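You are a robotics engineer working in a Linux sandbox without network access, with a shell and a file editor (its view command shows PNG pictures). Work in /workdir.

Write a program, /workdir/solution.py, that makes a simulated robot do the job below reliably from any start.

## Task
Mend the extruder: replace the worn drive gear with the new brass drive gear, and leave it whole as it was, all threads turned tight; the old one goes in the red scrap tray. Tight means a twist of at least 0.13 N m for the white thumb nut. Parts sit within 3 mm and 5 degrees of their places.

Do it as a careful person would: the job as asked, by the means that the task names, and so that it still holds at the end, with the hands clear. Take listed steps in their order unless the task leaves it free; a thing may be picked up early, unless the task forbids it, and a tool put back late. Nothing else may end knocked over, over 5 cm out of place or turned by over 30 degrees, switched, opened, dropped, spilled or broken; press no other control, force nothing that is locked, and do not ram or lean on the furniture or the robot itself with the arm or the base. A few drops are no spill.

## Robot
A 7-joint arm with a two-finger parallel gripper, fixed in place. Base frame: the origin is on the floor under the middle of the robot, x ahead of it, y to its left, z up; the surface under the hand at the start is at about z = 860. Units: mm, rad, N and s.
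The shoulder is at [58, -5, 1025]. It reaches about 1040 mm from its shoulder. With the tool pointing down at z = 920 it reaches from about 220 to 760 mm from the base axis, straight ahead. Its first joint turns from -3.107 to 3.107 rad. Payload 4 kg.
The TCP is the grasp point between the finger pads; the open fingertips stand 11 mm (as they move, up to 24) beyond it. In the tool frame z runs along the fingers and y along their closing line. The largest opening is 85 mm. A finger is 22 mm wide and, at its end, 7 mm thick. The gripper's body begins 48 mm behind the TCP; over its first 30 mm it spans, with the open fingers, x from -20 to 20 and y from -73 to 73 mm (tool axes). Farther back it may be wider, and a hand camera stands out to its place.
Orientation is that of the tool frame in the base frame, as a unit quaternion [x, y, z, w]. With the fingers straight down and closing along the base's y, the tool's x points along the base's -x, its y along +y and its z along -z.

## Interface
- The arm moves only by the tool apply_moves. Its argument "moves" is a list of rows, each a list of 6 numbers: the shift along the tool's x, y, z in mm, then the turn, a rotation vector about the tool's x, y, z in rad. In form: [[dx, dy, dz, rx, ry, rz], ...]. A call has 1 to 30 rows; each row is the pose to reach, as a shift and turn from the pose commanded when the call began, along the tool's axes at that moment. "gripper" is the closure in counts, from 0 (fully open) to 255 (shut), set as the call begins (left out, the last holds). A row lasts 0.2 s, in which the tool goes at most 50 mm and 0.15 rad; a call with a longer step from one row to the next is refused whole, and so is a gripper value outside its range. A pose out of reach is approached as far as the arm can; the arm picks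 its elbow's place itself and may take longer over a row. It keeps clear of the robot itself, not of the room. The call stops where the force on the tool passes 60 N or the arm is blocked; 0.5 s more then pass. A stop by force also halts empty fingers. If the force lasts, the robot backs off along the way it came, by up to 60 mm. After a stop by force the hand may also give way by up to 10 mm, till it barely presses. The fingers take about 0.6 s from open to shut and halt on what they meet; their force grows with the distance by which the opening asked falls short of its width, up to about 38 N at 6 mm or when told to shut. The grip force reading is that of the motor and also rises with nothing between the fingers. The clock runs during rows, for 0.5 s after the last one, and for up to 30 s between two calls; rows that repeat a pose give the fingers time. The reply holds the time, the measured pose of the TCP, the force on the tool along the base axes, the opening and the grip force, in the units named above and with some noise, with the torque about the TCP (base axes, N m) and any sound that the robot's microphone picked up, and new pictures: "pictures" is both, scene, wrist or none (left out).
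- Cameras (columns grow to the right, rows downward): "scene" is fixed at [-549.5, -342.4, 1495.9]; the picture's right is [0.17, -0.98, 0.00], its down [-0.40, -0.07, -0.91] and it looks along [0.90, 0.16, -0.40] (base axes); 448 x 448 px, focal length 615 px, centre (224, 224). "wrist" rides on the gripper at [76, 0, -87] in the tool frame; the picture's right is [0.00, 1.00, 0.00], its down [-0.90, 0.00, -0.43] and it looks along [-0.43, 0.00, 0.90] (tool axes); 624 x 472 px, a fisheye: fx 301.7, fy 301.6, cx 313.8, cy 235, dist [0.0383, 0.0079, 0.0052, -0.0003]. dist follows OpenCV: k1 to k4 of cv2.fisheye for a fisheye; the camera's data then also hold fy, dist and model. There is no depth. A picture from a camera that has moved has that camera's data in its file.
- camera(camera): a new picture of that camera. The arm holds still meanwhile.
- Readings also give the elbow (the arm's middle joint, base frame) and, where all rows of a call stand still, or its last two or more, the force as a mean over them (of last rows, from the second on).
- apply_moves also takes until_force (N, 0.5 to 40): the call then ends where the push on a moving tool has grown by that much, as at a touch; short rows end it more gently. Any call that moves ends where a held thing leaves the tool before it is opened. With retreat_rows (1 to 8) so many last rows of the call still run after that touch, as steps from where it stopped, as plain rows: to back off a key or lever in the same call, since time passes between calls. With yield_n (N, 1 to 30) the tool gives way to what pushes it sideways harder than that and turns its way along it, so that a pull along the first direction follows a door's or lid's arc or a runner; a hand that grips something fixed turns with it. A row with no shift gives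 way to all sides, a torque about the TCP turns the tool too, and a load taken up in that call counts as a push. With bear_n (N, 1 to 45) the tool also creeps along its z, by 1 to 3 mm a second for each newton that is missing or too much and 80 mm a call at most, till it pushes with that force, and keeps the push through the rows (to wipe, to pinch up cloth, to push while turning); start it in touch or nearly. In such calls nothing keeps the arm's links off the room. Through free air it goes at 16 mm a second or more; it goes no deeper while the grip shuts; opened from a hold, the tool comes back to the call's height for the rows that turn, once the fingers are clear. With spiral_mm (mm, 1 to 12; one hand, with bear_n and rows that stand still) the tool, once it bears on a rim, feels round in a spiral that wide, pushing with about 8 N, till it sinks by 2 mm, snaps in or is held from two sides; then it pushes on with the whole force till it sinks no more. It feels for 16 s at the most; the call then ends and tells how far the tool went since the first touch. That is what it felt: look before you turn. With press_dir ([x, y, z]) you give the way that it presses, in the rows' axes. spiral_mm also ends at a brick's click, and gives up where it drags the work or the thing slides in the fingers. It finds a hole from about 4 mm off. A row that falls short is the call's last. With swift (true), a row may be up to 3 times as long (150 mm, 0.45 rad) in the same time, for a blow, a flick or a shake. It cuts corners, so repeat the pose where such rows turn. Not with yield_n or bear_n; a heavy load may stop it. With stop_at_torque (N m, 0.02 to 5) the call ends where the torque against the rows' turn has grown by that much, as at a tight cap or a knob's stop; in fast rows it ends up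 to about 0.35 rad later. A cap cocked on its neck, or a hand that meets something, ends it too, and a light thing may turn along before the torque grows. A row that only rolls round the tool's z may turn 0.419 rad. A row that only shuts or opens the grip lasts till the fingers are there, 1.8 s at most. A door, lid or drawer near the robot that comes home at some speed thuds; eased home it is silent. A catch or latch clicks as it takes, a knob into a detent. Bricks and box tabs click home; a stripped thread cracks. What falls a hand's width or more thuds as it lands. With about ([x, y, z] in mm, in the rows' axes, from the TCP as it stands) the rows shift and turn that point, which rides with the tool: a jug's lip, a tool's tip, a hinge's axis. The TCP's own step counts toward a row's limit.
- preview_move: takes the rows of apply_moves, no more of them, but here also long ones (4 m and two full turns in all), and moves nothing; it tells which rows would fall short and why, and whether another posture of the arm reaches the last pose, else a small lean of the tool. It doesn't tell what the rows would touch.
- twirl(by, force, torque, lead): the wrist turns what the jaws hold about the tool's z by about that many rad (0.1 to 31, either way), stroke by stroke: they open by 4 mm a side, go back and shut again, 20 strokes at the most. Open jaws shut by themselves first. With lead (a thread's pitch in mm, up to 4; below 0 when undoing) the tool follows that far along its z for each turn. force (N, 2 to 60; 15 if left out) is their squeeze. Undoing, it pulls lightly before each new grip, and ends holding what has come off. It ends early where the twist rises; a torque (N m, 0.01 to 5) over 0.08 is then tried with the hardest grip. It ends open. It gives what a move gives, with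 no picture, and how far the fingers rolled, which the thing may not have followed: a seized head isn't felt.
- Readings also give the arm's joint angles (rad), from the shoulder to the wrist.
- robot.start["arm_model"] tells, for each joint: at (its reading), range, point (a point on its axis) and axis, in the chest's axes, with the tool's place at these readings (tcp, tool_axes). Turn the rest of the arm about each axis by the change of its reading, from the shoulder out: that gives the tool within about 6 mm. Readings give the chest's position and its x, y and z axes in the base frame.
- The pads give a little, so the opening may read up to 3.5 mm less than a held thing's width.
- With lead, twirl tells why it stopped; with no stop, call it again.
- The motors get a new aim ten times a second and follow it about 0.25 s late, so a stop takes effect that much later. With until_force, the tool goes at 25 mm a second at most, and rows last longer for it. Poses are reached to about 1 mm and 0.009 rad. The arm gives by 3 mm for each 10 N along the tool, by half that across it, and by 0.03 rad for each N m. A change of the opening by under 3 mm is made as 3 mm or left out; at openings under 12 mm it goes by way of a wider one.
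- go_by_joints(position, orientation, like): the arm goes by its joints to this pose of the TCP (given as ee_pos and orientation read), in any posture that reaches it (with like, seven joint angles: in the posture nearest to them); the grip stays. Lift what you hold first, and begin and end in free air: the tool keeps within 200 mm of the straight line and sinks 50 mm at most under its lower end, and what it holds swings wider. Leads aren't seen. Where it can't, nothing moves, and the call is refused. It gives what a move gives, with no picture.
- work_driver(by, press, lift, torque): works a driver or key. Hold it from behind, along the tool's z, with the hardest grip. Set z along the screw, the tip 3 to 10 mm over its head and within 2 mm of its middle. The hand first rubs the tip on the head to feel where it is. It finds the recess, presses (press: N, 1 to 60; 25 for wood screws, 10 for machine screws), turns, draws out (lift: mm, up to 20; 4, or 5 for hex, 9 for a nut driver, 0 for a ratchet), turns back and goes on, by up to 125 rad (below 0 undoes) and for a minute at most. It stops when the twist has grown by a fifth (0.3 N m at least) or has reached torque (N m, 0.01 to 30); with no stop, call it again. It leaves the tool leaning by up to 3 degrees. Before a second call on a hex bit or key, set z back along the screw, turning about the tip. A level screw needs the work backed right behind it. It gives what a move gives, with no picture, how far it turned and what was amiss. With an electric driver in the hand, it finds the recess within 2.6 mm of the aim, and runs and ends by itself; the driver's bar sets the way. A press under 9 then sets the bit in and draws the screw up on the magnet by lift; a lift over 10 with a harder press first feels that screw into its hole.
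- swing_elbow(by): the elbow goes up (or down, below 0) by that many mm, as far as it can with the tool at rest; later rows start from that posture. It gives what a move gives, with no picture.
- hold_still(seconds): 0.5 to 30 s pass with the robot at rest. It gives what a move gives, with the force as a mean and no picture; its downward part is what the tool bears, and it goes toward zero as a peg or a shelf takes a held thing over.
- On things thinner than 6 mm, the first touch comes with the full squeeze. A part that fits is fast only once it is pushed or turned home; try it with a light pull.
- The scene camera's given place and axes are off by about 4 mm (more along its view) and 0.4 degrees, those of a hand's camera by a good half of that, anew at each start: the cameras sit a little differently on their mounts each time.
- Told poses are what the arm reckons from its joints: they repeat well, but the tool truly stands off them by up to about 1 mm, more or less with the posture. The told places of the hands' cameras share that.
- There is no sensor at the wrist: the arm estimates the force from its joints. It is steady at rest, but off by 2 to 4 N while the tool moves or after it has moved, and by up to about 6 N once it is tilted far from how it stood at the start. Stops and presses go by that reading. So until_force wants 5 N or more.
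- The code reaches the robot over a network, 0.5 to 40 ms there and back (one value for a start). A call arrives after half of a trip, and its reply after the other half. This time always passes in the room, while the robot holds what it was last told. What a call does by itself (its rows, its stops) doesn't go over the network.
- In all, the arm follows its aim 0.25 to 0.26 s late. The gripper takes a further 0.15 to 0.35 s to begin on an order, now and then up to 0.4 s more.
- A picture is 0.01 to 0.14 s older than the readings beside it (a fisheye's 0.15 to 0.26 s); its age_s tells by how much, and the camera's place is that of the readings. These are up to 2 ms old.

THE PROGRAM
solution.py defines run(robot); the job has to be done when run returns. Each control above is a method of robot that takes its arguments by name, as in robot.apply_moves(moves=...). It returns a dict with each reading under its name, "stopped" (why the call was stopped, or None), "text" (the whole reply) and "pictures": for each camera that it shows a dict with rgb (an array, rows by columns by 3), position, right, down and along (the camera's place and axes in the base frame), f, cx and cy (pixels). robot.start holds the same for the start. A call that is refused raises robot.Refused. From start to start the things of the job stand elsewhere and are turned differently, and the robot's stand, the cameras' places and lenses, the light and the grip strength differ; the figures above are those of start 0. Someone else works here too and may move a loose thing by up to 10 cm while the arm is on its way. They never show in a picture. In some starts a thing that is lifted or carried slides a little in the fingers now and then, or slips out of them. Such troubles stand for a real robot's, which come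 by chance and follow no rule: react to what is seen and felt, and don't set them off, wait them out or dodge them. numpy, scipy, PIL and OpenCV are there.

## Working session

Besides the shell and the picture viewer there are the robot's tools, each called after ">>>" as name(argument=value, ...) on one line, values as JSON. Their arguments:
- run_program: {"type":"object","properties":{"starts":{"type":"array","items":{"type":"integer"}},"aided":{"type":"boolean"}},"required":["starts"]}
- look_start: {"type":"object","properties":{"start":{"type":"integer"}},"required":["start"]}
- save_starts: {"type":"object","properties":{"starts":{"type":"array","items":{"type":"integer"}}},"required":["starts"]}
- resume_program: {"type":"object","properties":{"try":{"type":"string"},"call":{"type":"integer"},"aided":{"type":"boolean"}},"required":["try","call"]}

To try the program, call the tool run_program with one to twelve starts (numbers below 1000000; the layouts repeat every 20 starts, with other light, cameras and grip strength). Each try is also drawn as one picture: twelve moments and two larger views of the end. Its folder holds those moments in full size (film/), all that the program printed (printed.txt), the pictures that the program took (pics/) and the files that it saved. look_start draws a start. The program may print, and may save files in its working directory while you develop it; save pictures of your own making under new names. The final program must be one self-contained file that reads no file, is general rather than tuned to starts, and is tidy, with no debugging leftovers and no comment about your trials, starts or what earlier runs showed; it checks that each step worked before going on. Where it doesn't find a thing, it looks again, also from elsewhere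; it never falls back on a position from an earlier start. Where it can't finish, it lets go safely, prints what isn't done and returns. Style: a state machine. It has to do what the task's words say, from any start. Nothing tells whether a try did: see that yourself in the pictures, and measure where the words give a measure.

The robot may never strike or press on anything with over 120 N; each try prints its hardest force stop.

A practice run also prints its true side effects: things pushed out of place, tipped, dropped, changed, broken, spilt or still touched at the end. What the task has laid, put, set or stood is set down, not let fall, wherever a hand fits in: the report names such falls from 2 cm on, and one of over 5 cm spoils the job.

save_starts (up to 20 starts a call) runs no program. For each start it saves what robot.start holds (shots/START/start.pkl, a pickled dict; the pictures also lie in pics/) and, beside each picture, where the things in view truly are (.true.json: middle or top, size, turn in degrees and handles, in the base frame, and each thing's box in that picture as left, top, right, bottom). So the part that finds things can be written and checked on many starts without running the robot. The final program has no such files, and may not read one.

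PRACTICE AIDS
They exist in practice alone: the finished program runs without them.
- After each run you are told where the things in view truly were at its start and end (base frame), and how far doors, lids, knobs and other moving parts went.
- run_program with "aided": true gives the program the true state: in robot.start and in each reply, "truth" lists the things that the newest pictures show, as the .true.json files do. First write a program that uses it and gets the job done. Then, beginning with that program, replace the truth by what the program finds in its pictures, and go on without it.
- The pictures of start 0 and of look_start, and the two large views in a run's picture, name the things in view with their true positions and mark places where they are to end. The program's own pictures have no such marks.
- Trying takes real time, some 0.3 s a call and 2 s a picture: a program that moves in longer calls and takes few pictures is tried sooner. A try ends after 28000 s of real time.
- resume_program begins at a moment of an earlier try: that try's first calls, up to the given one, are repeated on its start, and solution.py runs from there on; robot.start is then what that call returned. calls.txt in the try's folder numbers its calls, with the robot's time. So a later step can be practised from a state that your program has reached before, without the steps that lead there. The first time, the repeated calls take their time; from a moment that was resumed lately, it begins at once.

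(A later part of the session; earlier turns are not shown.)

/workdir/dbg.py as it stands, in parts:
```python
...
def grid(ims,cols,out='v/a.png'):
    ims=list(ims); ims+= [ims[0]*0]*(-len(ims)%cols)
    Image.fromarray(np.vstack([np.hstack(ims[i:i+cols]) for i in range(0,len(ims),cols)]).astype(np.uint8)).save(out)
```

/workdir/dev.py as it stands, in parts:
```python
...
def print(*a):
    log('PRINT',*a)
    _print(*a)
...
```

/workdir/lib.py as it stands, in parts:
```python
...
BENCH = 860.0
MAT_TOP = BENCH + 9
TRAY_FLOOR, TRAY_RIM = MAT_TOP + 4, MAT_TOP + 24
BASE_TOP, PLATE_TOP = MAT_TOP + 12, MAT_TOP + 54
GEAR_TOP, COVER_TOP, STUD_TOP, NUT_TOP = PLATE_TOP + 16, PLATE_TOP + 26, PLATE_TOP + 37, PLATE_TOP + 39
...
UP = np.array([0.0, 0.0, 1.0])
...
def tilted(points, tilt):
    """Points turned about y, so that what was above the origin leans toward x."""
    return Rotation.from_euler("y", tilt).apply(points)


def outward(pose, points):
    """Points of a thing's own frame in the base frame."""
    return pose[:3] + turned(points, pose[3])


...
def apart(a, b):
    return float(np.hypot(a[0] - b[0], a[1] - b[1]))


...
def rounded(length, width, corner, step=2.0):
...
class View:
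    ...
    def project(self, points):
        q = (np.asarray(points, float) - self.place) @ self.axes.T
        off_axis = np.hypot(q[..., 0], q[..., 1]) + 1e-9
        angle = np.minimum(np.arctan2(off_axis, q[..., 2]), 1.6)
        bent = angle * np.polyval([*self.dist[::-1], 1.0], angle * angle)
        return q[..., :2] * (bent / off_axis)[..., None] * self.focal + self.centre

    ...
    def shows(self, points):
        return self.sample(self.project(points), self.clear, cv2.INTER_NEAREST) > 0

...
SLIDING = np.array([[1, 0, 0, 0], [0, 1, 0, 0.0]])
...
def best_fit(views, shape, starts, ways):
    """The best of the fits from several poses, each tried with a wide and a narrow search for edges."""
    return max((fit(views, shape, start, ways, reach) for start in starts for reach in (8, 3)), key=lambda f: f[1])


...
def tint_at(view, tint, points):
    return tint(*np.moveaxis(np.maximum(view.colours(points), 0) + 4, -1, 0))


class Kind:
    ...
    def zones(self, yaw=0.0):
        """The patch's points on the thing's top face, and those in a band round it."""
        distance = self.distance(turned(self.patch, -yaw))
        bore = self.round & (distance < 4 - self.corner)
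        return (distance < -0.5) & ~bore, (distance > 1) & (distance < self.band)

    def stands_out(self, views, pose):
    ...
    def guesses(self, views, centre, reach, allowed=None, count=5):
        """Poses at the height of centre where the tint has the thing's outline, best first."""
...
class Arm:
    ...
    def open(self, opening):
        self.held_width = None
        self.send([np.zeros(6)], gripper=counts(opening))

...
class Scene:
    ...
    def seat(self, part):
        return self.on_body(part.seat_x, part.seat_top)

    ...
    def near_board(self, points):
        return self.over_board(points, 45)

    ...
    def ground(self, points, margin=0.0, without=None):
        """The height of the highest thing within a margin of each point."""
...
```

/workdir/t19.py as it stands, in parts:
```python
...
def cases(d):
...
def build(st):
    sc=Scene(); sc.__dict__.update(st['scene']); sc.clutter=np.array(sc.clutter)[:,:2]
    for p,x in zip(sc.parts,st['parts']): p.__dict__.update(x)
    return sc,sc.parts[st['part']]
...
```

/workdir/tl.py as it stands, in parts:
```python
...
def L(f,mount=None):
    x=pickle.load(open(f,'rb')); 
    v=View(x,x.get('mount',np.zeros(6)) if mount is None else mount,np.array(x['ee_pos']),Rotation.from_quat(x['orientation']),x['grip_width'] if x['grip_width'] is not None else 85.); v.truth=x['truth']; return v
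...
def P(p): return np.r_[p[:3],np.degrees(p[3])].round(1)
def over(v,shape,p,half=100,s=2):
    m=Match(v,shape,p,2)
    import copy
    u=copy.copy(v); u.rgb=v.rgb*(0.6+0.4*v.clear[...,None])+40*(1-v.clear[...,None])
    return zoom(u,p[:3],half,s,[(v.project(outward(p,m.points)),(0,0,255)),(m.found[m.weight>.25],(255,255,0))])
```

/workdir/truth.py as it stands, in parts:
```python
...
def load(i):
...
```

```bash
cd /workdir && cat src/e_2job.py
```

```text
# ---------------------------------------------------------------- the job

State = Enum("State", "SURVEY CALIBRATE CHOOSE UNSCREW LIFT_OFF PARK SCRAP SEARCH PICK_UP TURN_UP "
                      "PUT_ON SCREW_DOWN TIGHTEN RECOVER INSPECT GIVE_UP END")

CRUISE = NUT_TOP + 40
PITCH = 1.0
STEEPEST = np.radians(72)
TIGHT = 0.13
TWIST_AIM = 0.2
TRIES = 8


class Job:
    """The state machine: each state is the method of its name, and returns the next state."""

    def __init__(self, robot):
        self.robot, self.arm, self.scene = robot, Arm(robot), Scene()
        self.surveys = []
        self.calibrated = self.inspected = False
        self.part = None
        self.grasp = None
        self.visits = Counter()

    def run(self):
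        state = State.SURVEY
        while state is not State.END:
            state = self.step(state)
        self.report()

    def step(self, state):
        self.visits[state, self.part] += 1
        if self.visits[state, self.part] > (4 * TRIES if state in (State.CHOOSE, State.RECOVER) else TRIES):
            state = State.GIVE_UP
        try:
            return getattr(self, state.name.lower())()
        except (Trouble, self.robot.Refused) as trouble:
            print(f"{state.name}, {self.part.name if self.part else 'kit'}: {trouble}")
            if isinstance(trouble, Dropped):
                self.part.lose(self.arm.pose)
            return State.END if state is State.GIVE_UP else State.RECOVER

    def tries(self, state):
        return self.visits[state, self.part]

    # ---- moving and looking

    def fly(self, pose, z=CRUISE, opening=None):
        """Over everything to a height above a pose, or as near to that as the arm reaches."""
        arm = self.arm
        goal = within_reach(at_height(pose, max(z, CRUISE)))
        if apart(arm.place, pose) > 8 or abs(wrap(arm.yaw - pose[3])) > 0.1:
            arm.rise_to(CRUISE)
            arm.go(goal, pose[3], **({} if opening is None else {"gripper": counts(opening)}))
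        elif opening is not None and abs(arm.opening - opening) > 3:
            arm.open(opening)
        if abs(arm.place[2] - z) > 2:
            arm.go(within_reach(at_height(pose, z)), pose[3])

    def carry(self, pose):
        """Take the held part to above a pose of the hand, low wherever nothing is in the way."""
        arm, part = self.arm, self.part
        points = np.vstack([hand_underside(part.opening), load_underside(part)])
        low = TRAY_RIM + 14 + part.kind.height + part.depth
        high = NUT_TOP + 13 + part.kind.height + part.depth
        start, first, roll = arm.place, arm.yaw, arm.roll_to(pose[3], pose[:3])
        count = int(max(apart(start, pose) / 8, abs(roll) / 0.08)) + 1
        path = np.linspace(np.r_[start, first], np.r_[pose[:3], first + roll], count + 1)
        needed = np.array([self.scene.lowest(p[:3], p[3], points, 14, part) + 12 for p in path])
        blocked = np.flatnonzero(needed > low)
        legs = [(count, low)]
        if len(blocked):
            legs = [(blocked[0] - 1, low), (min(blocked[-1] + 1, count), max(high, needed.max())), (count, low)]
        reached = -1
        for end, z in legs:
            if end > max(reached, 0) or (end == count > reached):
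                if z > arm.place[2]:
                    arm.rise_to(z)
                elif z < arm.place[2] - 10:
                    arm.go(at_height(arm.place, z))
                arm.go(at_height(path[end], z), path[end][3])
                reached = end

    def held_pose(self):
        return np.r_[outward(self.arm.pose, self.grasp[:3]), self.arm.yaw + self.grasp[3]]

    def look_past_load(self):
        view = self.arm.look()
        if self.arm.held_width:
            view.mask(self.part.kind.solid(self.held_pose()))
        return view

    def regauge(self):
        """See how far the held part has slid down in the fingers; gives the view, with the part left out."""
        view, kind = self.arm.look(), self.part.kind
        starts = [self.held_pose() - [0, 0, slid, 0] for slid in (0, 4, 8)]
        pose, share = best_fit([view], kind.shape, starts, SINKING)
        if share < 0.45:
            raise Unclear("it has shifted in the fingers")
        self.grasp[2] = pose[2] - self.arm.place[2]
        view.mask(kind.solid(pose))
        return view

    def locate_extruder(self):
        """Measure the extruder's pose by its plate, from above; look wider if it isn't there."""
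        scene = self.scene
        ahead = 70 if self.arm.held_width else 20
        for z, aside in ((CRUISE, 0), (CRUISE + 60, 0), (CRUISE, 0), (CRUISE + 90, -50), (CRUISE, 0), (CRUISE, 0)):
            self.fly(scene.on_body(ahead, z, aside), z, None if self.arm.held_width else 46)
            view = self.look_past_load()
            pose, share = fit([view], PLATE_SHAPE, scene.body)
            if share > 0.6:
                moved, scene.body = apart(pose, scene.body), pose
                if z == CRUISE and moved < 10:
                    return view
                continue
            kind, top = (COVER, COVER_TOP) if scene.cover.mounted else (PLATE, PLATE_TOP)
            for guess in kind.guesses([view], scene.on_body(0, top), 200, scene.over_board, count=1):
                scene.body = np.r_[at_height(guess, PLATE_TOP), pose[3] + wrap(guess[3] - pose[3], np.pi)]
        raise Trouble("the extruder isn't to be seen")

    def seen_mounted(self):
        """Look from close by whether the part is on its stud or shaft, and note how far over its seat."""
        scene, part = self.scene, self.part
        for z in (NUT_TOP + 34 if part.kind is NUT else NUT_TOP + 24, CRUISE + 10):
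            self.fly(scene.seat(part), z, part.opening)
            view = self.arm.look()
            body, share = fit([view], PLATE_SHAPE, scene.body)
            if share > 0.6:
                scene.body = body
            starts = [scene.seat(part) + [0, 0, height, 0] for height in (0, 5, 10, 17)]
            pose = best_fit([view], part.kind.shape, starts, SINKING)[0]
            found = part.kind.best([view], [pose])[0]
            if found is not None and apart(found, pose) < 2:
                part.mounted, part.raised = True, pose[2] - part.seat_top
                return True
        part.lose(scene.seat(part))
        return False

    def check_seated(self, slack=2.2):
        if not self.seen_mounted():
            raise Trouble("it isn't at its seat")
        if abs(self.part.raised) > slack:
            raise Trouble(f"it stands {self.part.raised:.1f} mm over its seat")

    def close_on(self, pose, yaw):
        """Come down round the part at a pose and grip it."""
        arm, part = self.arm, self.part
        z = pose[2] + part.depth
        arm.settle(at_height(pose, pose[2] + 28), yaw)
        if arm.feel_to(z) and arm.place[2] > z + 2.5:
            raise Trouble("the fingers met something on the way down")
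        arm.grip(part.kind.width)
        self.grasp = np.r_[inward(arm.pose, pose[:3]) * [1, 0, 1], wrap(pose[3] - arm.yaw)]

    def take_mounted(self):
        """Grip the part on its stud or shaft, at the height at which it was last seen."""
        pose = self.scene.seat(self.part) + [0, 0, max(self.part.raised, 0.0), 0]
        self.fly(pose, self.arm.place[2], self.part.opening)
        self.close_on(pose, pose[3])

    def take_nut(self):
        self.locate_extruder()
        self.check_seated(slack=12)
        self.take_mounted()

    def wind(self, way, **options):
        """Twirl the gripped nut down (way 1) or up (-1) its stud, level with it; gives why that ended."""
        arm, seat = self.arm, self.scene.seat(self.part)
        z, lowest = arm.place[2], seat[2] + self.part.depth
        for _ in range(5):
            reply = arm.twirl(by=31 * way, lead=PITCH * way, **options)
            if reply["stopped"]:
                return reply["stopped"]
            z = np.clip(z - PITCH * reply["fingers rolled"] / (2 * np.pi), lowest, lowest + 6)
            arm.go(at_height(arm.place, z))
        return "the thread has no end"

    def draw_off(self, z):
        """Lift the held part off its stud or shaft, without taking the extruder along."""
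        if self.arm.feel_to(z, force=8.0) and self.arm.place[2] < z - 4:
            self.arm.open(self.part.opening)
            raise Trouble("it doesn't come off")
        self.part.mounted = self.part.finished = False

    def set_down(self, floor):
        """Lower the held part till it stands on a level face, and let go."""
        arm, part = self.arm, self.part
        top = floor + part.kind.height
        if arm.feel_to(top - self.grasp[2] - 4) and self.held_pose()[2] > top + 5:
            with suppress(Unclear):
                self.regauge()
            if self.held_pose()[2] > top + 7:
                self.scene.clutter = np.vstack([self.scene.clutter, arm.place[:2]])
                raise Trouble("something is in the way under it")
        part.lose(np.r_[at_height(self.held_pose(), top), self.held_pose()[3]])
        arm.open(part.kind.width + 10)
        arm.rise_to(top + 45)
        if not self.scene.find_loose(part, [arm.look()], part.last_seen, 10):
            raise Trouble("it isn't where it was set down")

    # ---- the states

    def survey(self):
        """Find the board, and on it the extruder."""
        arm, scene = self.arm, self.scene
        arm.mount, views = np.zeros(6), []
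        for bearing in np.radians([-22, -45, 5]):
            arm.rise_to(1200)
            arm.swing_to(at_height(SHOULDER + 450 * heading(bearing), 1200), bearing - 2.0)
            views.append(arm.look())
            for guess in MAT.guesses(views, at_height(arm.place, MAT_TOP), 480, count=1):
                away = np.cos(guess[3] + np.pi / 2 - azimuth(guess)) > 0
                scene.board = fit(views, MAT_SHAPE, guess + [0, 0, 0, 0 if away else np.pi])[0]
                self.surveys = views[:]
                for x in (220, 40, -140):
                    arm.go(within_reach(scene.on_board(x, -20, 1110)), scene.board[3])
                    self.surveys.append(arm.look())
                centre = scene.on_board(0, 0, COVER_TOP - COVER.height / 2)
                for cover in COVER.guesses(self.surveys[-2:], centre, 330, scene.over_board, count=1):
                    yaw = scene.board[3] + wrap(cover[3] - scene.board[3], np.pi)
                    scene.body = np.r_[at_height(cover, PLATE_TOP), yaw]
                    return State.CALIBRATE
        raise Trouble("the kit isn't to be seen")

    def calibrate(self):
        """Learn how the camera sits on the hand, then place the rest of the kit."""
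        arm, scene = self.arm, self.scene
        self.fly(scene.on_body(0, 0), CRUISE + 55)
        views = [arm.look()]
        scene.body = fit(views, PLATE_SHAPE, scene.body, first_reach=12)[0]
        middle = azimuth(scene.body) + np.pi
        for yaw in (scene.body[3], middle + 2.3, middle + 0.8, middle - 0.8, middle - 2.3):
            arm.go(at_height(scene.body, CRUISE), yaw)
            views.append(arm.look())
        mount, body, share = solve_mount(self.surveys[-3:] + views, scene.body)
        if share < 0.5 or np.mean(Match(views[1], PLATE_SHAPE, body, 2).agrees(body)) < 0.45:
            raise Trouble("the extruder doesn't look as it should")
        arm.mount, scene.body = mount, body
        for view in self.surveys:
            view.correct(mount)
        board = MAT.guesses(self.surveys, scene.board, 400, count=1)[0]
        board[3] = scene.board[3] + wrap(board[3] - scene.board[3], np.pi)
        scene.board = fit(self.surveys, MAT_SHAPE, board)[0]
        views = self.surveys[-3:]
        scene.tray = TRAY.find(views, scene.on_board(0, 0, TRAY_RIM), 300, scene.near_board)[0]
        if scene.tray is None or not scene.find_loose(scene.brass, views, scene.board, 300):
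            raise Trouble("the tray or the brass gear isn't to be seen")
        scene.note_clutter(self.surveys)
        self.calibrated = True
        return State.CHOOSE

    def next_part(self):
        """First what has gone astray, then what covers the next part to be dealt with, then that part."""
        scene = self.scene
        for part in scene.parts:
            astray = part.pose is None or part.pose[2] > PLATE_TOP or part.kind.lean
            if astray and not part.mounted and not part.finished:
                return part
        due = scene.due()
        if due is None or due.kind is NUT:
            return due
        return next((part for part in (*scene.nuts, scene.cover) if part.mounted), due)

    def destination(self):
        """Where the held part goes: it is parked unless all that comes before it is done."""
        if self.part is self.scene.worn:
            return State.SCRAP
        if self.part.kind.lean:
            return State.TURN_UP
        return State.PUT_ON if self.part is self.scene.due() else State.PARK

    def choose(self):
        self.part = part = self.next_part()
        if part is None:
            return State.INSPECT
        if not part.mounted:
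            return State.SEARCH if part.pose is None else State.PICK_UP
        if part.kind is NUT:
            once_more = part is self.scene.due() and self.tries(State.SCREW_DOWN) % 2 == 1
            return State.SCREW_DOWN if once_more else State.UNSCREW
        return State.LIFT_OFF

    def unscrew(self):
        nut = self.part
        self.take_nut()
        if nut.raised > 4:
            # A nut that merely sits on its stud binds unless its thread is started first.
            self.arm.twirl(by=2 * np.pi, force=20, torque=TWIST_AIM, lead=PITCH)
        outcome = self.wind(-1, force=20 if self.tries(State.UNSCREW) == 1 else 35)
        if "come off" not in outcome:
            raise Trouble(outcome)
        self.arm.grip(nut.kind.width)
        self.draw_off(STUD_TOP + 7 + nut.kind.height + nut.depth)
        return self.destination()

    def lift_off(self):
        scene, part = self.scene, self.part
        view = self.locate_extruder()
        if part is scene.worn:
            idlers = [tint_at(view, redness, outward(scene.on_body(side * IDLER_X, GEAR_TOP - 5), ring(6.8)[0])).mean()
                      for side in (-1, 1)]
            if abs(idlers[0] - idlers[1]) < 0.1:
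                raise Trouble("it can't be told from the idler")
            scene.worn.seat_x = scene.brass.seat_x = SHAFT_X if idlers[0] > idlers[1] else -SHAFT_X
        self.take_mounted()
        self.draw_off((STUD_TOP if part is scene.cover else GEAR_TOP + 2) + 4 + part.kind.height + part.depth)
        return self.destination()

    def park(self):
        pose = self.scene.parking_place(self.part)
        self.carry(pose)
        self.set_down(MAT_TOP)
        return State.CHOOSE

    def scrap(self):
        scene = self.scene
        for z in (TRAY_RIM + 60, CRUISE + 60, TRAY_RIM + 60, CRUISE + 100, TRAY_RIM + 60):
            self.carry(scene.tray)
            self.arm.go(within_reach(at_height(scene.tray, z)))
            tray = TRAY.find([self.look_past_load()], scene.tray, 130, scene.near_board)[0]
            if tray is not None:
                moved, scene.tray = apart(tray, scene.tray), tray
                if moved < 6:
                    self.arm.go(at_height(tray, TRAY_RIM + 30), tray[3])
                    self.set_down(TRAY_FLOOR)
                    self.part.finished = True
                    return State.CHOOSE
        raise Trouble("the tray isn't to be seen")

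    def search(self):
        """Look for a part on its seat and where it was lost, then all along the board."""
        scene, part = self.scene, self.part
        if apart(part.last_seen, scene.seat(part)) < 15 and self.seen_mounted():
            return State.CHOOSE
        x, y, _ = inward(scene.board, part.last_seen[:3])
        lookouts = [(x + 25, y, CRUISE, 0), (x - 25, y, CRUISE + 50, np.pi)]
        lookouts += [(x, y, CRUISE + 60, 0) for y in (-50, 40) for x in (-170, -20, 130, 280)]
        for x, y, z, turn in lookouts:
            lookout = scene.on_board(x, np.clip(y, -90, 60), z) + [0, 0, 0, turn]
            self.fly(lookout, z, 70)
            if scene.find_loose(part, [self.arm.look()], np.r_[lookout[:3], part.last_seen[3]], 160):
                return State.CHOOSE
        raise Trouble("it isn't to be seen")

    def look_closely(self):
        """Measure a loose part's pose from where the hand will take it, else from higher up; true if seen."""
        scene, part = self.scene, self.part
        expected, yaw = part.pose, scene.grasp_yaw(part)
        low = max(expected[2] + 32, scene.lowest(expected[:3], yaw, hand_underside(part.opening), 10, part) + 6)
        for ahead, z in ((0, low), (60, CRUISE)):
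            self.fly(np.r_[expected[:3] + ahead * heading(yaw), yaw], z, part.opening)
            view = self.arm.look()
            if scene.find_loose(part, [view], expected, 30 + 1.5 * ahead):
                if part.kind is BRASS_GEAR:
                    part.pose[3] = scene.body[3] + wrap(hexagon_yaw(view, part.pose) - scene.body[3], np.pi / 3)
                elif part.kind is FALLEN_BRASS_GEAR:
                    part.pose[3] = tooth_yaw(view, part.pose)
                elif part.kind.round:
                    part.pose[3] = scene.board[3]
                return True
        part.lose(expected)
        return False

    def pick_up(self):
        arm, part = self.arm, self.part
        for _ in range(4):
            expected, kind = part.pose, part.kind
            if not self.look_closely():
                return State.SEARCH
            if apart(part.pose, expected) < 8 and part.kind is kind:
                break
        yaw = self.scene.grasp_yaw(part)
        if abs(wrap(yaw - arm.yaw)) > 0.6 or apart(part.pose, arm.place) > 8:
            self.fly(np.r_[part.pose[:3], yaw], CRUISE)
        self.close_on(part.pose, yaw)
        part.pose = None
        if not part.kind.lean:
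            view = arm.look()
            pose = part.kind.best([view], [self.held_pose()])[0]
            if pose is not None:
                self.grasp = np.r_[inward(arm.pose, pose[:3]), wrap(pose[3] - arm.yaw)]
            if part.kind is BRASS_GEAR:
                self.grasp[3] = wrap(hexagon_yaw(view, self.held_pose()) - arm.yaw, np.pi / 3)
            elif part.kind is NUT:
                self.grasp[3] = 0.0
        return self.destination()

    def turn_up(self):
        """Put a fallen part on the mat with the hand tilted, so that it stands up, or more nearly so."""
        arm, part = self.arm, self.part
        hub_behind = part in self.scene.nuts and not part.kind.round and abs(self.grasp[3]) > np.pi / 2
        tilt = 0.0 if hub_behind else min(part.kind.lean, STEEPEST)
        pose = self.scene.tilting_place(part, tilt)
        self.carry(pose)
        arm.go(at_height(pose, max(arm.place[2], pose[2] + 40)), pose[3], tilt)
        arm.feel_to(pose[2] - 3)
        part.lose(pose)
        arm.open(part.opening)
        arm.rise_to(CRUISE)
        arm.go(arm.place)
        return State.SEARCH

    def aim(self):
        """The pose of the hand at which the held part is in its seat."""
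        seat = self.scene.seat(self.part)
        yaw = seat[3] - self.grasp[3]
        return np.r_[seat[:3] - turned(self.grasp[:3], yaw), yaw]

    def put_on(self):
        arm, scene, part = self.arm, self.scene, self.part
        entry = (GEAR_TOP + 2 if part is scene.brass else STUD_TOP) + part.kind.height - part.seat_top
        home = entry - 4.7 if part.kind is NUT else 0.0
        self.carry(self.aim())
        for attempt in range(3):
            arm.go(self.aim() + [0, 0, entry + 13, 0], self.aim()[3])
            body, share = fit([self.regauge()], PLATE_SHAPE, scene.body)
            if attempt or share < 0.55 or apart(body, scene.body) > 1.2:
                self.locate_extruder()
                self.fly(self.aim(), self.aim()[2] + entry + 13)
                self.regauge()
            aim = self.aim()
            arm.settle(aim + [0, 0, entry + 3, 0], aim[3])
            arm.feel_to(aim[2] + home - 3)
            if arm.place[2] > aim[2] + home + 2:
                arm.send([np.zeros(6)] * 2, bear_n=8, spiral_mm=2 + attempt)
            if arm.place[2] > aim[2] + home + 2 and part is scene.brass:
                arm.roll(np.radians([2, 4, 6, 3, 0, -3, -6, -3, 0]), bear_n=8)
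            if arm.place[2] < aim[2] + home + 2:
                break
            arm.feel_to(aim[2] + entry + 8, force=8.0)
        else:
            raise Trouble("it doesn't go on")
        part.mounted = True
        if part.kind is NUT:
            return State.SCREW_DOWN
        arm.open(part.opening)
        self.check_seated()
        part.finished = True
        return State.CHOOSE

    def screw_down(self):
        arm, nut = self.arm, self.part
        if not arm.held_width:
            self.take_nut()
        self.wind(1, force=20, torque=TWIST_AIM)
        arm.open(nut.opening)
        arm.rise_to(CRUISE)
        self.locate_extruder()
        self.check_seated()
        return State.TIGHTEN

    def tighten(self):
        """Measure the twist that the nut resists with, turning on in small steps till it is enough."""
        arm, nut = self.arm, self.part
        idle, twists = [], []
        for _ in range(8):
            arm.roll([-0.035])
            idle.append(arm.twist)
        self.close_on(self.scene.seat(nut), arm.yaw)
        for _ in range(10):
            arm.roll([0.035])
            twists.append(arm.twist - np.mean(idle))
            if len(twists) >= 4 and np.mean(twists[-4:]) > TWIST_AIM:
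                break
        arm.open(nut.opening)
        arm.rise_to(CRUISE)
        twist = np.convolve(twists, np.full(4, 0.25), "valid").max()
        if twist < TIGHT:
            raise Trouble(f"it resists with only {twist:.2f} N m")
        print(f"{nut.name}: tight at {twist:.2f} N m")
        nut.finished = True
        return State.CHOOSE

    def recover(self):
        """Get the hand free: a held part goes on the mat, and all is looked at anew."""
        if not self.calibrated:
            return State.SURVEY
        if self.arm.held_width:
            return State.PARK
        self.arm.open(max(self.arm.opening, self.part.opening if self.part else 40))
        self.arm.rise_to(CRUISE)
        self.arm.go(self.arm.place)
        for part in self.scene.parts:
            if part.pose is not None and not part.finished:
                part.lose(part.pose)
        return State.CHOOSE

    def inspect(self):
        scene = self.scene
        self.locate_extruder()
        for self.part in (scene.cover, *scene.nuts):
            self.part.finished = False
            self.check_seated()
            self.part.finished = True
        self.fly(scene.on_body(0, 0), CRUISE + 70)
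        self.inspected = True
        return State.END

    def give_up(self):
        arm = self.arm
        if arm.held_width:
            try:
                self.park()
            except Trouble:
                if arm.held_width:
                    arm.feel_to(BENCH + self.part.kind.height + self.part.depth)
        arm.open(max(arm.opening, 40))
        arm.rise_to(CRUISE)
        return State.END

    def report(self):
        scene = self.scene
        aims = [(scene.worn, "in the scrap tray"), (scene.brass, "on the shaft"), (scene.cover, "back on")]
        aims += [(nut, "back on and tight") for nut in scene.nuts]
        for part, aim in aims:
            if not part.finished:
                print(f"Not done: the {part.name} isn't {aim}.")
        print("The extruder is mended." if self.inspected else "Gave up before the job was done.")


def run(robot):
    Job(robot).run()
```

```bash
cd /workdir && cat t19.py tl.py dbg.py dev.py p12.py mk.sh ed.py; ls runs; nproc
```

```text
from tl import *
import sys,time,os,lib
from multiprocessing import Pool
def cases(d):
    states=sorted((int(f.split('_')[-1][:-4]),f) for f in glob.glob(d+'/state_*'))
    known={}; out=[]
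    for f in pics(d):
        n=int(os.path.basename(f)[:-4]); st=[g for k,g in states if k<n and k>0]
        x=pickle.load(open(f,'rb'))
        if not st: continue
        st=pickle.load(open(st[-1],'rb'))
        if st['scene']['tray'] is None or st['part'] is None or st['state'] not in('SEARCH','PICK_UP','PARK','SCRAP'): continue
        if x['grip_width']<28 or st['part']==2: continue
        out.append((f,st))
    return out
def build(st):
    sc=Scene(); sc.__dict__.update(st['scene']); sc.clutter=np.array(sc.clutter)[:,:2]
    for p,x in zip(sc.parts,st['parts']): p.__dict__.update(x)
    return sc,sc.parts[st['part']]
def one(c):
    f,st=c; v=L(f); sc,part=build(st)
    key='nut' if st['part']<2 else part.name.split()[0]
    ts=[t for t in v.truth if key in t['name'] and t['foot_top_z'][0]<880 and not any(p is not part and p.pose is not None and apart(p.pose,t['centre'])<8 for p in sc.parts)]
    t=ts[0] if ts else None
    close=v.tcp[2]<990
    part.mounted=False
    t0=time.time(); ok=sc.find_loose(part,[v],np.r_[v.tcp[:2]+[2,1],880,sc.board[3]],30 if close else 160); dt=time.time()-t0
    inview=t is not None and v.shows(np.array([t['centre']],float))[0] and apart(t['centre'],v.tcp)<(40 if close else 150)
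    if not ok: res='MISS' if inview else 'none'
    elif t is None or apart(part.pose,t['centre'])>8: res='FALSE'
    else:
        tl=t['tilt']; tl=0 if key!='nut' and tl>150 else tl
        res='ok' if abs(np.degrees(part.kind.lean)-tl)<20 and abs(part.pose[2]-part.kind.height-(873 if apart(part.pose,sc.tray)<30 else 869))<1 else 'POSTURE'
    return f,key,'close' if close else 'far',None if t is None else t['tilt'],res,int(np.degrees(part.kind.lean)),None if not ok else P(part.pose),None if not ok or t is None else round(apart(part.pose,t['centre']),1),round(dt,1)
if __name__=='__main__':
    C=[c for d in sys.argv[1:] for c in cases(d)]
    with Pool(2) as p: R=p.map(one,C,4)
    from collections import Counter
    for k,n in sorted(Counter((r[1],r[2],'-' if r[3] is None else 'up' if r[3]<10 or r[3]>150 and r[1]!='nut' else 'fallen',r[4]) for r in R).items()): print(k,n)
    for r in R:
        if r[4].isupper(): print(r[0][5:],*r[1:])
    print('time',np.mean([r[-1] for r in R]),max(r[-1] for r in R))
from lib import *
from dbg import *
import pickle,glob
np.set_printoptions(precision=2,suppress=True,linewidth=200)
def L(f,mount=None):
    x=pickle.load(open(f,'rb')); 
    v=View(x,x.get('mount',np.zeros(6)) if mount is None else mount,np.array(x['ee_pos']),Rotation.from_quat(x['orientation']),x['grip_width'] if x['grip_width'] is not None else 85.); v.truth=x['truth']; return v
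def T(v,name):
    return [np.array([*t['centre'][:2],t['foot_top_z'][1],np.radians(t['yaw'])]) for t in v.truth if t['name']==name]
def pics(d): return sorted(glob.glob(d+'/[0-9][0-9][0-9].pkl'))
def P(p): return np.r_[p[:3],np.degrees(p[3])].round(1)
def over(v,shape,p,half=100,s=2):
    m=Match(v,shape,p,2)
    import copy
    u=copy.copy(v); u.rgb=v.rgb*(0.6+0.4*v.clear[...,None])+40*(1-v.clear[...,None])
    return zoom(u,p[:3],half,s,[(v.project(outward(p,m.points)),(0,0,255)),(m.found[m.weight>.25],(255,255,0))])
import numpy as np,cv2
from PIL import Image
def zoom(v,c,half=36,s=5,pts=(),gain=1):
    u=np.round(v.project(c)).astype(int)
    im=cv2.copyMakeBorder(np.clip(v.rgb*gain,0,255).astype(np.uint8),200,200,200,200,0)[u[1]-half+200:u[1]+half+200,u[0]-half+200:u[0]+half+200]
    im=cv2.resize(im,None,fx=s,fy=s,interpolation=cv2.INTER_CUBIC)
    for P,col in pts:
        for p in np.reshape(P,(-1,2)):
            q=((p-(u-half)+0.5)*s-0.5)
            cv2.circle(im,tuple(int(round(x)) for x in q),1,col,-1)
    return im
def grid(ims,cols,out='v/a.png'):
    ims=list(ims); ims+= [ims[0]*0]*(-len(ims)%cols)
    Image.fromarray(np.vstack([np.hstack(ims[i:i+cols]) for i in range(0,len(ims),cols)]).astype(np.uint8)).save(out)
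def P(p): return None if p is None else np.r_[p[:3],np.degrees(p[3])].round(1)
_fit=fit
def fit(views,shape,pose,*a,**k):
    p,q=_fit(views,shape,pose,*a,**k)
    if sys._getframe(1).f_code.co_name not in ('<genexpr>',): log('   fit',sys._getframe(1).f_code.co_name,P(pose),'->',P(p),round(q,2))
    return p,q
_bf=best_fit
def best_fit(views,shape,starts,ways):
    p,q=_bf(views,shape,starts,ways)
    if q>0.5 or ways is SINKING: log('   bfit',sys._getframe(1).f_code.co_name,'lean%d'%np.degrees(getattr(shape,'lean',0)),P(starts[0]),'->',P(p),round(q,2))
    return p,q
_print=print
def print(*a):
    log('PRINT',*a)
    _print(*a)
class DevJob(Job):
    def step(s,state):
        log('STATE',state.name,s.part.name if s.part else '','t',s.robot.last['t'],'call',s.robot.n,'grasp',P(s.grasp),'pose',P(s.part.pose) if s.part else '','body',P(s.scene.body))
        d=dict(s.__dict__); d.pop('robot'); a=dict(d.pop('arm').__dict__); a.pop('robot')
        if state is State.CHOOSE and s.surveys: s.surveys=[]; d['surveys']=[]
        if not s.surveys:
            pickle.dump(freeze(s,state),open('state_%03d.pkl'%s.robot.n,'wb'))
        return super().step(state)
    def seen_mounted(s):
        h=super().seen_mounted(); log('   height',s.part.name,s.part.raised if h else 99); return h
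    def look_closely(s):
        h=super().look_closely(); log('   close',s.part.name,P(s.part.pose),'lean',np.degrees(s.part.kind.lean)); s.robot.tr(s.part.name.split()[-1] if 'nut' in s.part.name else s.part.name.split()[0]); return h
def freeze(s,state):
    sc=s.scene
    return dict(state=state.name,mount=s.arm.mount,held=s.arm.held_width,grasp=s.grasp,part=sc.parts.index(s.part) if s.part else None,
      scene={k:getattr(sc,k) for k in('board','body','tray','clutter')},parts=[{k:v for k,v in p.__dict__.items() if k in('seat_x','mounted','pose','finished','last_seen','raised')} for p in sc.parts],kinds=[p.kinds.index(p.kind) for p in sc.parts])
def thaw(s,d):
    s.arm.mount=np.array(d['mount']); s.arm.held_width=d['held']; s.grasp=d['grasp']; s.calibrated=True
    s.scene.__dict__.update(d['scene'])
    for p,x in zip(s.scene.parts,d['parts']): p.__dict__.update(x)
    for p,k in zip(s.scene.parts,d['kinds']): p.kind=p.kinds[k]
    s.part=None if d['part'] is None else s.scene.parts[d['part']]
    return State[d['state']]
RESUME=None
STOP=None
CAP=1500
def run(robot):
    r=Proxy(robot); j=DevJob(r); r.mount=lambda:j.arm.mount
    state=thaw(j,pickle.loads(RESUME)) if RESUME else State.SURVEY
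    while state is not State.END:
        if (STOP and STOP(j,state)) or r.last['t']>CAP or r.n>900: log('CUT'); return
        state=j.step(state)
    j.report()

class Inject(DevJob):
    plan=None
    def setup(s):
        k=int(round(s.scene.body[0]+s.scene.body[1]))%2
        s.plan={'first thumb nut':['flip','t45','flip'] if k else ['drop','flip','t45'],'brass gear':['t0','t0'],
                'cover':['drop'],'worn gear':['drop','t0'],'second thumb nut':[]}
        log('PLAN',s.plan)
    def next_part(s):
        n=s.scene.nuts[0]
        if s.plan and s.plan[n.name] and not n.mounted: return n
        return super().next_part()
    def destination(s):
        if s.plan is None: s.setup()
        d=super().destination(); todo=s.plan[s.part.name]; arm,part=s.arm,s.part
        if todo and (not part.kind.lean or (todo[0]=='flip2')):
            what=todo.pop(0); log('INJECT',part.name,what); s.visits.clear()
            if what=='drop':
                arm.send([np.zeros(6)],gripper=counts(part.kind.width+6)); arm.send([np.zeros(6)],gripper=255)
                log('NOT DROPPED'); return d
            tilt=np.radians(72); drop=0 if 'flip' in what else int(what[1:])
            pose=s.scene.tilting_place(part,tilt); s.carry(pose)
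            arm.go(at_height(pose,max(arm.place[2],pose[2]+45)),pose[3],tilt)
            log(s.robot.last['joint angles'])
            arm.feel_to(pose[2]+drop-(3 if drop==0 else 0))
            part.lose(pose); arm.open(part.opening); arm.rise_to(CRUISE); arm.go(arm.place)
            if what=='flip': todo.insert(0,'flip2')
            return State.SEARCH
        return d
    def look_closely(s):
        h=super().look_closely()
        if h and s.plan and s.plan[s.part.name][:1]==['flip2']:
            if abs(s.part.kind.lean-np.pi/2)<.1: s.part.pose[3]+=np.pi
            else: s.plan[s.part.name].pop(0)
        return h
def run(robot):
    r=Proxy(robot); j=Inject(r); r.mount=lambda:j.arm.mount
    state=State.SURVEY
    while state is not State.END:
        if j.scene.brass.finished or r.last['t']>1400 or r.n>700: log('CUT'); return
        state=j.step(state)
    j.report()
#!/bin/bash
# usage: mk.sh probe.py
cd /workdir
cat src/a_head.py src/b_vision.py $(ls src/c_*.py 2>/dev/null) src/d_arm.py $(ls src/e_*.py 2>/dev/null) > lib.py
if [ -n "$1" ]; then cat lib.py src/z_dev.py $1 > solution.py; else cp lib.py solution.py; fi
python3 -c "import ast;ast.parse(open('solution.py').read())"
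def sub(p,a,b):
    s=open(p).read(); assert s.count(a)>=1,(p,a); open(p,'w').write(s.replace(a,b))
def between(p,a,b,new):
    s=open(p).read(); i=s.index(a); j=s.index(b,i); open(p,'w').write(s[:i]+new+s[j:])
H,V,C,A,S,J=['src/'+x for x in('a_head.py','b_vision.py','c_find.py','d_arm.py','e_1scene.py','e_2job.py')]
002_start0
003_start0
004_start0
005_start10
005_start15
005_start18
005_start2
005_start4
005_start7
006_start1
006_start10
006_start4
007_start4
008_start4
009_start4
010_start4
011_start4
012_start20
012_start21
012_start22
012_start23
012_start25
012_start26
012_start27
012_start28
012_start29
012_start31
012_start32
012_start33
013_start0
013_start1
013_start10
013_start4
014_start1
015_start1
015_start4
016_start1
016_start20
016_start23
016_start26
016_start32
016_start35
016_start38
016_start4
017_start26
017_start32
017_start40
017_start41
017_start42
017_start43
017_start47
017_start49
018_start44
018_start45
018_start46
018_start48
019_start46
020_start50
020_start51
020_start53
020_start54
2
```

```bash
cd /workdir && cat > t20.py <<'E'
from t19 import *
import sys
fs=['020_start54/289','020_start54/294','020_start54/346','020_start54/408','020_start51/335','018_start44/189','018_start44/214','018_start44/162','018_start45/193','018_start45/165']
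ims=[]
for f in fs:
    d,n=f.split('/')
    c=[c for c in cases('runs/'+d) if c[0].endswith(n+'.pkl')][0]
    v=L(c[0]); sc,part=build(c[1])
    key='nut' if c[1]['part']<2 else part.name.split()[0]
    t=[t for t in v.truth if key in t['name']][0]
    p=np.array([*t['centre'][:2],t['foot_top_z'][1],0])
    q,sh=best_fit([v],part.kinds[0].shape,[p],SLIDING)
    print(f,c[1]['state'],key,t['tilt'],t['centre'],t['foot_top_z'],v.tcp.round(0),P(q),round(sh,2),part.kinds[0].stands_out([v],q), len(part.kinds[0].guesses([v],p,50)))
    ims.append(over(v,part.kinds[0].shape,q,75,2))
grid(ims,5)
E
OMP_NUM_THREADS=1 python3 t20.py
```

```text
020_start54/289 PICK_UP brass 0 [455.0, -382.0, 877.0] [869.0, 885.0] [ 455. -382.  917.] [ 454.3 -382.   885.     0. ] 1.0 False 1
020_start54/294 PICK_UP brass 0 [455.0, -382.0, 877.0] [869.0, 885.0] [ 462. -381.  920.] [ 454.9 -381.8  885.     0. ] 0.84 True 1
020_start54/346 PICK_UP brass 180 [510.0, -329.0, 877.0] [869.0, 885.0] [ 508. -329.  917.] [ 509.1 -329.5  885.     0. ] 1.0 False 1
020_start54/408 PICK_UP brass 0 [508.0, -329.0, 877.0] [869.0, 885.0] [ 508. -330.  917.] [ 507.9 -329.7  885.     0. ] 1.0 False 1
020_start51/335 PICK_UP brass 0 [397.0, -305.0, 877.0] [869.0, 885.0] [ 398. -305.  918.] [ 396.8 -305.6  885.     0. ] 1.0 False 1
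018_start44/189 PICK_UP brass 0 [455.0, -372.0, 877.0] [869.0, 885.0] [ 455. -372.  918.] [ 454.8 -371.5  885.     0. ] 1.0 False 2
018_start44/214 PICK_UP brass 180 [481.0, -324.0, 877.0] [869.0, 885.0] [ 482. -324.  917.] [ 480.9 -323.6  885.     0. ] 0.94 False 2
018_start44/162 PICK_UP worn 180 [498.0, -317.0, 877.0] [869.0, 885.0] [ 496. -317.  918.] [ 497.  -316.3  885.     0. ] 0.89 False 5
018_start45/193 PICK_UP brass 0 [502.0, -249.0, 877.0] [869.0, 885.0] [ 503. -250.  917.] [ 501.9 -249.4  885.     0. ] 1.0 False 1
018_start45/165 PICK_UP worn 180 [548.0, -197.0, 877.0] [869.0, 885.0] [ 547. -197.  918.] [ 547.3 -197.1  885.     0. ] 0.9 False 5
```

View /workdir/v/a.png

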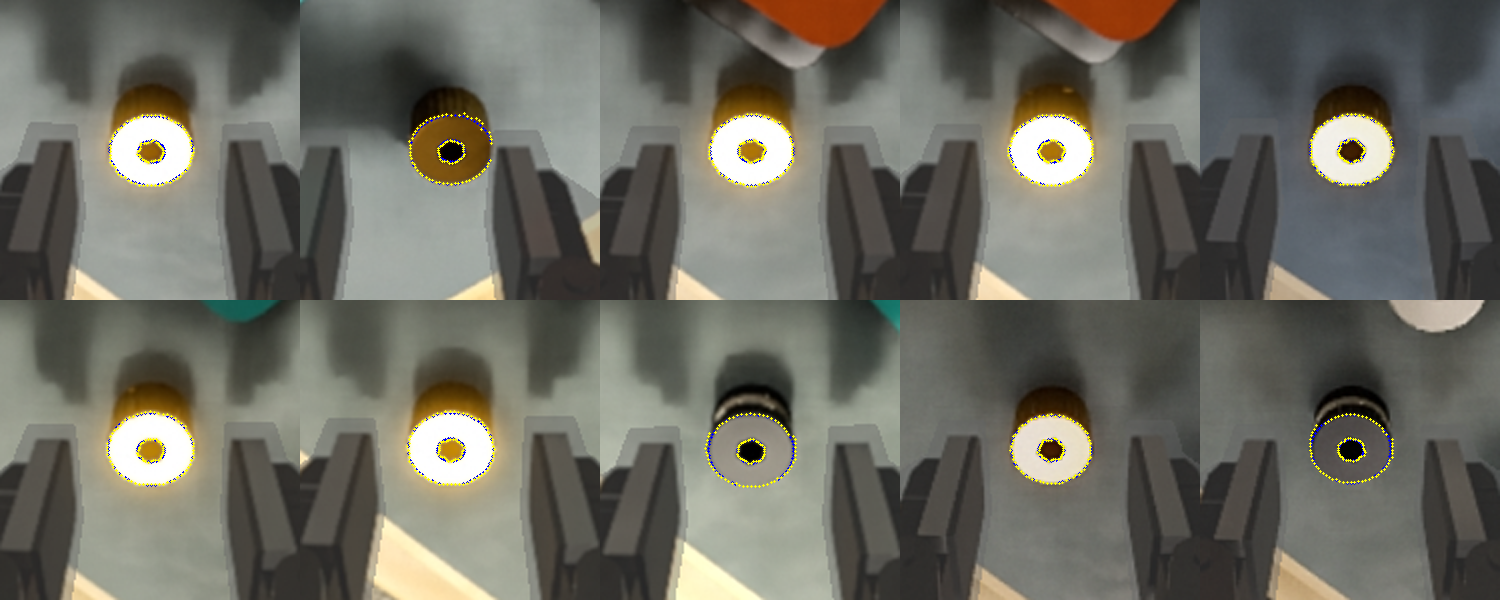

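```bash
cd /workdir && cat > t21.py <<'E'
from t19 import *
def cands(c):
    f,st=c; v=L(f); sc,part=build(st); part.mounted=False
    key='nut' if st['part']<2 else part.name.split()[0]
    close=v.tcp[2]<990
    near=np.r_[v.tcp[:2]+[2,1],880,sc.board[3]]; reach=30 if close else 160
    twins = [p for p in sc.parts if p is not part and p.kinds[0].shape is part.kinds[0].shape]
    taken = [sc.seat(p) if p.mounted else p.pose for p in twins if p.mounted or p.pose is not None]
    out=[]
    for (ki,kind), floor in product(enumerate(part.kinds), (MAT_TOP, BENCH, TRAY_FLOOR, BASE_TOP, PLATE_TOP, COVER_TOP)):
        def allowed(tops):
            free = sc.near_board(tops) & (np.abs(sc.ground(tops, 0, part) - floor) < 0.5)
            for pose in taken: free &= np.linalg.norm(tops - pose[:3], axis=-1) > 15
            return free
        n=np.r_[near[:2], floor + kind.height, near[3]]
        gs=([n] if allowed(n[:3]) else [])+kind.guesses([v],n,reach+23,allowed,2 if kind.lean else 5)
        turns = np.outer(np.arange(0, 2 * np.pi, np.pi / 4) if kind.lean and not kind.round else [0], [0, 0, 0, 1])
        for g in gs:
            p,s=best_fit([v],kind.shape,g+turns,kind.ways)
            if s>0.4 and allowed(p[:3]): out.append((ki,floor,p,s))
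    return f,st,out
if __name__=='__main__':
    C=[c for d in sys.argv[2:] for c in cases(d)]
    print(len(C),flush=True)
    with Pool(2) as p: R=p.map(cands,C,2)
    pickle.dump(R,open(sys.argv[1],'wb'))
E
time OMP_NUM_THREADS=1 python3 t21.py c1.pkl runs/020_start* runs/018_start4{4,5,6,8}
```

```text
214
Still running in the background as job /tmp/bash_jobs.1000/6ee9172c8ecc (pid 5724).
```

```bash
cd /workdir && cat > t22.py <<'E'
from t19 import *
def hullpts(kind,pose):
    if kind.lean:
        d=kind.shape; return outward(pose,tilted(d.rims[:,0],-d.lean)+d.middle)
    o=rounded(kind.length,kind.width,kind.corner,3)[0]
    return outward(pose,np.vstack([o,o-kind.height*UP]))
def sil(v,kind,pose,tint):
    px=v.project(hullpts(kind,pose)); hull=cv2.convexHull(np.round(px).astype(np.int32))
    m=np.zeros(v.clear.shape,np.uint8); cv2.fillConvexPoly(m,hull,1)
    r=np.sqrt(m.sum()/np.pi)
    din=cv2.distanceTransform(m,cv2.DIST_L2,3); dout=cv2.distanceTransform(1-m,cv2.DIST_L2,3)
    ins=(din>0.1*r+0.5)&(v.clear>0); out=(dout>0.1*r+0.5)&(dout<0.6*r)&(v.clear>0)
    if ins.sum()<5 or out.sum()<5: return np.nan,np.nan,np.nan,np.nan
    a=tint(*(v.rgb[ins]+4).T); b=tint(*(v.rgb[out]+4).T)
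    return a.mean()-b.mean(),np.percentile(a,20)-np.median(b),np.percentile(a,75)-np.median(b),a.mean()
def patchc(v,k,pose):
    points = outward(pose, k.patch); m=[]
    for zone in k.zones():
        x=tint_at(v,k.tint,points)[zone&v.shows(points)]
        m.append(x.mean() if len(x)>=0.3*zone.sum() else np.nan)
    return m[0]-m[1]
def los(sc,v,kind,pose,part):
    mid=pose[:3]-kind.height/2*UP
    ray=np.linspace(mid,v.place,40)[1:]
    return bool((sc.ground(ray,0,part)<ray[:,2]).all())
def feats(R):
    rows=[]
    for f,st,out in R:
        v=L(f); sc,part=build(st); part.mounted=False
        key='nut' if st['part']<2 else part.name.split()[0]
        ts=[t for t in v.truth if key in t['name'] and t['foot_top_z'][0]<880]
        for ki,floor,p,s in out:
            k=part.kinds[ki]; lab='F'
            for t in ts:
                if apart(p,t['centre'])<9:
                    tl=t['tilt']; tl=0 if key!='nut' and tl>150 else tl
                    lab='T' if abs(np.degrees(k.lean)-tl)<15 and abs(floor-t['foot_top_z'][0])<2.5 and apart(p,t['centre'])<4 else 'P'
            tint=darkness if key=='worn' else k.tint
            rows.append(dict(f=f,key=key,lean=int(np.degrees(k.lean)),ki=ki,floor=floor,p=p,share=s,lab=lab,close=v.tcp[2]<990,patch=patchc(v,k,p),sil=sil(v,k,p,tint),los=los(sc,v,k,p,part)))
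    return rows
if __name__=='__main__':
    R=pickle.load(open(sys.argv[1],'rb')); rows=feats(R); pickle.dump(rows,open(sys.argv[1][:-4]+'f.pkl','wb')); print(len(rows))
E
```

```text
(no output)
```

```bash
cd /workdir && OMP_NUM_THREADS=1 python3 t22.py c1.pkl && cat > t23.py <<'E'
from t22 import *
import matplotlib; matplotlib.use('Agg')
E
python3 -c "import matplotlib" ; cat > t23.py <<'E'
from t22 import *
rows=pickle.load(open('c1f.pkl','rb'))
from collections import defaultdict
G=defaultdict(list)
for r in rows: G[r['key'],r['lean'],r['lab']].append(r)
q=lambda x:np.nanpercentile(x,[0,10,50,90,100]).round(2)
for k in sorted(G):
    g=[r for r in G[k] if r['los'] or k[2]=='T']
    if not g: continue
    print(k,len(G[k]),sum(r['los'] for r in G[k]),'share',q([r['share'] for r in g]),'patch',q([r['patch'] for r in g]),'sil',q([r['sil'][0] for r in g]),'p20',q([r['sil'][1] for r in g]))
E
python3 t23.py
```

```text
1902
('brass', 0, 'F') 24 22 share [0.41 0.41 0.44 0.51 0.6 ] patch [-0.1  -0.08  0.05  0.33  0.55] sil [-0.13  0.11  0.25  0.45  0.47] p20 [-0.69 -0.47  0.    0.    0.39]
('brass', 0, 'P') 20 20 share [0.43 0.48 0.51 0.56 0.64] patch [0.24 0.45 0.66 0.83 0.92] sil [0.55 0.62 0.84 0.92 0.92] p20 [0.   0.39 0.68 1.   1.  ]
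('brass', 0, 'T') 68 68 share [0.75 0.84 0.99 1.   1.  ] patch [-0.32 -0.22  0.91  0.99  1.  ] sil [0.16 0.29 0.91 0.95 0.97] p20 [-0.  0.  1.  1.  1.]
('brass', 90, 'F') 47 35 share [0.4  0.41 0.46 0.56 0.65] patch [-0.06 -0.    0.16  0.42  0.52] sil [-0.17  0.13  0.29  0.46  0.52] p20 [-0.91 -0.15  0.    0.3   0.69]
('brass', 90, 'P') 83 83 share [0.4  0.46 0.52 0.58 0.86] patch [-0.15 -0.05  0.63  0.76  0.85] sil [0.18 0.28 0.82 0.89 0.95] p20 [-0.01  0.    0.92  1.    1.  ]
('brass', 90, 'T') 11 11 share [0.47 0.58 0.75 0.86 0.86] patch [0.47 0.54 0.66 0.78 0.82] sil [0.7  0.84 0.88 0.96 0.97] p20 [0.6  0.67 0.84 1.   1.  ]
('nut', 0, 'F') 79 44 share [0.4  0.41 0.45 0.5  0.58] patch [0.02 0.04 0.55 0.99 1.35] sil [0.07 0.18 0.63 1.16 1.44] p20 [-0.21 -0.11 -0.04  0.16  1.23]
('nut', 0, 'P') 29 29 share [0.4  0.42 0.55 0.71 0.73] patch [0.17 0.7  0.86 1.08 1.11] sil [-0.22  0.3   0.73  0.87  0.94] p20 [-0.8  -0.48  0.55  0.99  1.  ]
('nut', 0, 'T') 68 68 share [0.79 0.84 0.9  0.98 0.99] patch [0.79 0.85 0.98 1.2  1.27] sil [0.3  0.5  0.7  0.93 1.05] p20 [-0.59 -0.28  0.54  0.85  1.08]
('nut', 27, 'F') 228 175 share [0.4  0.41 0.45 0.56 0.66] patch [-1.19 -0.06  0.46  0.84  1.29] sil [-1.53  0.1   0.63  1.01  1.74] p20 [-2.74 -0.51 -0.01  0.9   2.67]
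('nut', 27, 'P') 108 108 share [0.43 0.52 0.61 0.85 0.94] patch [0.03 0.2  0.54 0.73 0.89] sil [-0.08  0.44  0.75  0.98  1.24] p20 [-0.58 -0.16  0.54  1.01  1.14]
('nut', 27, 'T') 3 3 share [0.75 0.78 0.89 0.91 0.92] patch [0.53 0.53 0.54 0.86 0.94] sil [0.93 0.93 0.95 0.95 0.95] p20 [0.73 0.78 0.94 0.94 0.94]
('nut', 47, 'F') 273 226 share [0.4  0.41 0.47 0.58 0.76] patch [-0.99 -0.1   0.3   0.78  1.21] sil [-1.59 -0.09  0.59  0.97  1.67] p20 [-2.98 -1.24  0.02  0.76  2.67]
('nut', 47, 'P') 105 105 share [0.42 0.5  0.58 0.76 0.85] patch [0.04 0.18 0.38 0.74 0.86] sil [-0.09  0.46  0.73  0.99  1.22] p20 [-0.63 -0.17  0.45  0.97  1.11]
('nut', 90, 'F') 347 255 share [0.4  0.42 0.5  0.66 0.84] patch [-1.64 -0.18  0.2   0.93  1.64] sil [-1.12 -0.18  0.49  0.99  1.69] p20 [-2.94 -1.08 -0.03  0.73  2.59]
('nut', 90, 'P') 61 61 share [0.41 0.42 0.46 0.52 0.58] patch [-0.11  0.09  0.27  0.71  0.78] sil [-0.17  0.23  0.65  0.95  1.14] p20 [-1.23 -0.43  0.4   1.05  1.13]
('nut', 90, 'T') 25 25 share [0.44 0.61 0.75 0.85 0.86] patch [0.02 0.15 0.6  0.83 0.87] sil [0.08 0.11 0.77 0.97 1.03] p20 [-0.44 -0.4   0.63  0.81  0.88]
('nut', 180, 'F') 53 32 share [0.4  0.41 0.43 0.55 0.65] patch [-0.3   0.11  0.63  0.94  1.42] sil [-0.4   0.34  0.69  1.1   1.71] p20 [-0.93 -0.22 -0.06  0.53  2.52]
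('nut', 180, 'P') 34 34 share [0.41 0.41 0.43 0.48 0.5 ] patch [0.15 0.25 0.63 1.04 1.16] sil [-0.12 -0.07  0.73  0.94  1.01] p20 [-1.03 -0.57  0.58  0.88  1.1 ]
('nut', 180, 'T') 16 16 share [0.65 0.69 0.74 0.76 0.85] patch [0.56 0.56 0.61 0.85 0.9 ] sil [0.45 0.45 0.56 0.87 0.92] p20 [-0.19 -0.18  0.37  0.72  0.79]
('worn', 0, 'F') 93 60 share [0.41 0.42 0.47 0.56 0.68] patch [-0.57 -0.04  0.24  0.6   1.09] sil [-0.25  0.04  0.21  0.57  0.78] p20 [-0.98 -0.45 -0.1   0.16  0.42]
('worn', 0, 'P') 22 22 share [0.41 0.42 0.46 0.53 0.53] patch [-0.27  0.32  0.7   1.07  1.51] sil [0.28 0.47 0.99 1.21 1.6 ] p20 [-0.4   0.    0.33  0.9   0.97]
('worn', 0, 'T') 17 17 share [0.82 0.82 0.86 0.94 0.94] patch [-0.23 -0.15  0.27  0.76  0.99] sil [0.47 0.52 0.69 1.24 1.41] p20 [0.   0.06 0.37 0.78 0.86]
('worn', 90, 'F') 64 41 share [0.4  0.41 0.48 0.64 0.97] patch [-0.94 -0.39  0.05  0.49  1.11] sil [-1.84 -0.81 -0.12  0.22  0.64] p20 [-2.78 -0.92 -0.18 -0.02  0.07]
('worn', 90, 'P') 10 10 share [0.4  0.41 0.46 0.48 0.48] patch [-0.92 -0.85 -0.56 -0.31 -0.1 ] sil [-0.07  0.19  0.66  1.    1.43] p20 [-0.22 -0.02  0.12  0.69  0.87]
('worn', 90, 'T') 14 14 share [0.66 0.71 0.78 0.89 0.95] patch [0.23 0.3  0.81 1.14 1.22] sil [0.13 0.19 0.66 1.22 1.3 ] p20 [-0.58 -0.56  0.1   0.72  0.79]Traceback (most recent call last):
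  File "<string>", line 1, in <module>
    import matplotlib
ModuleNotFoundError: No module named 'matplotlib'
```

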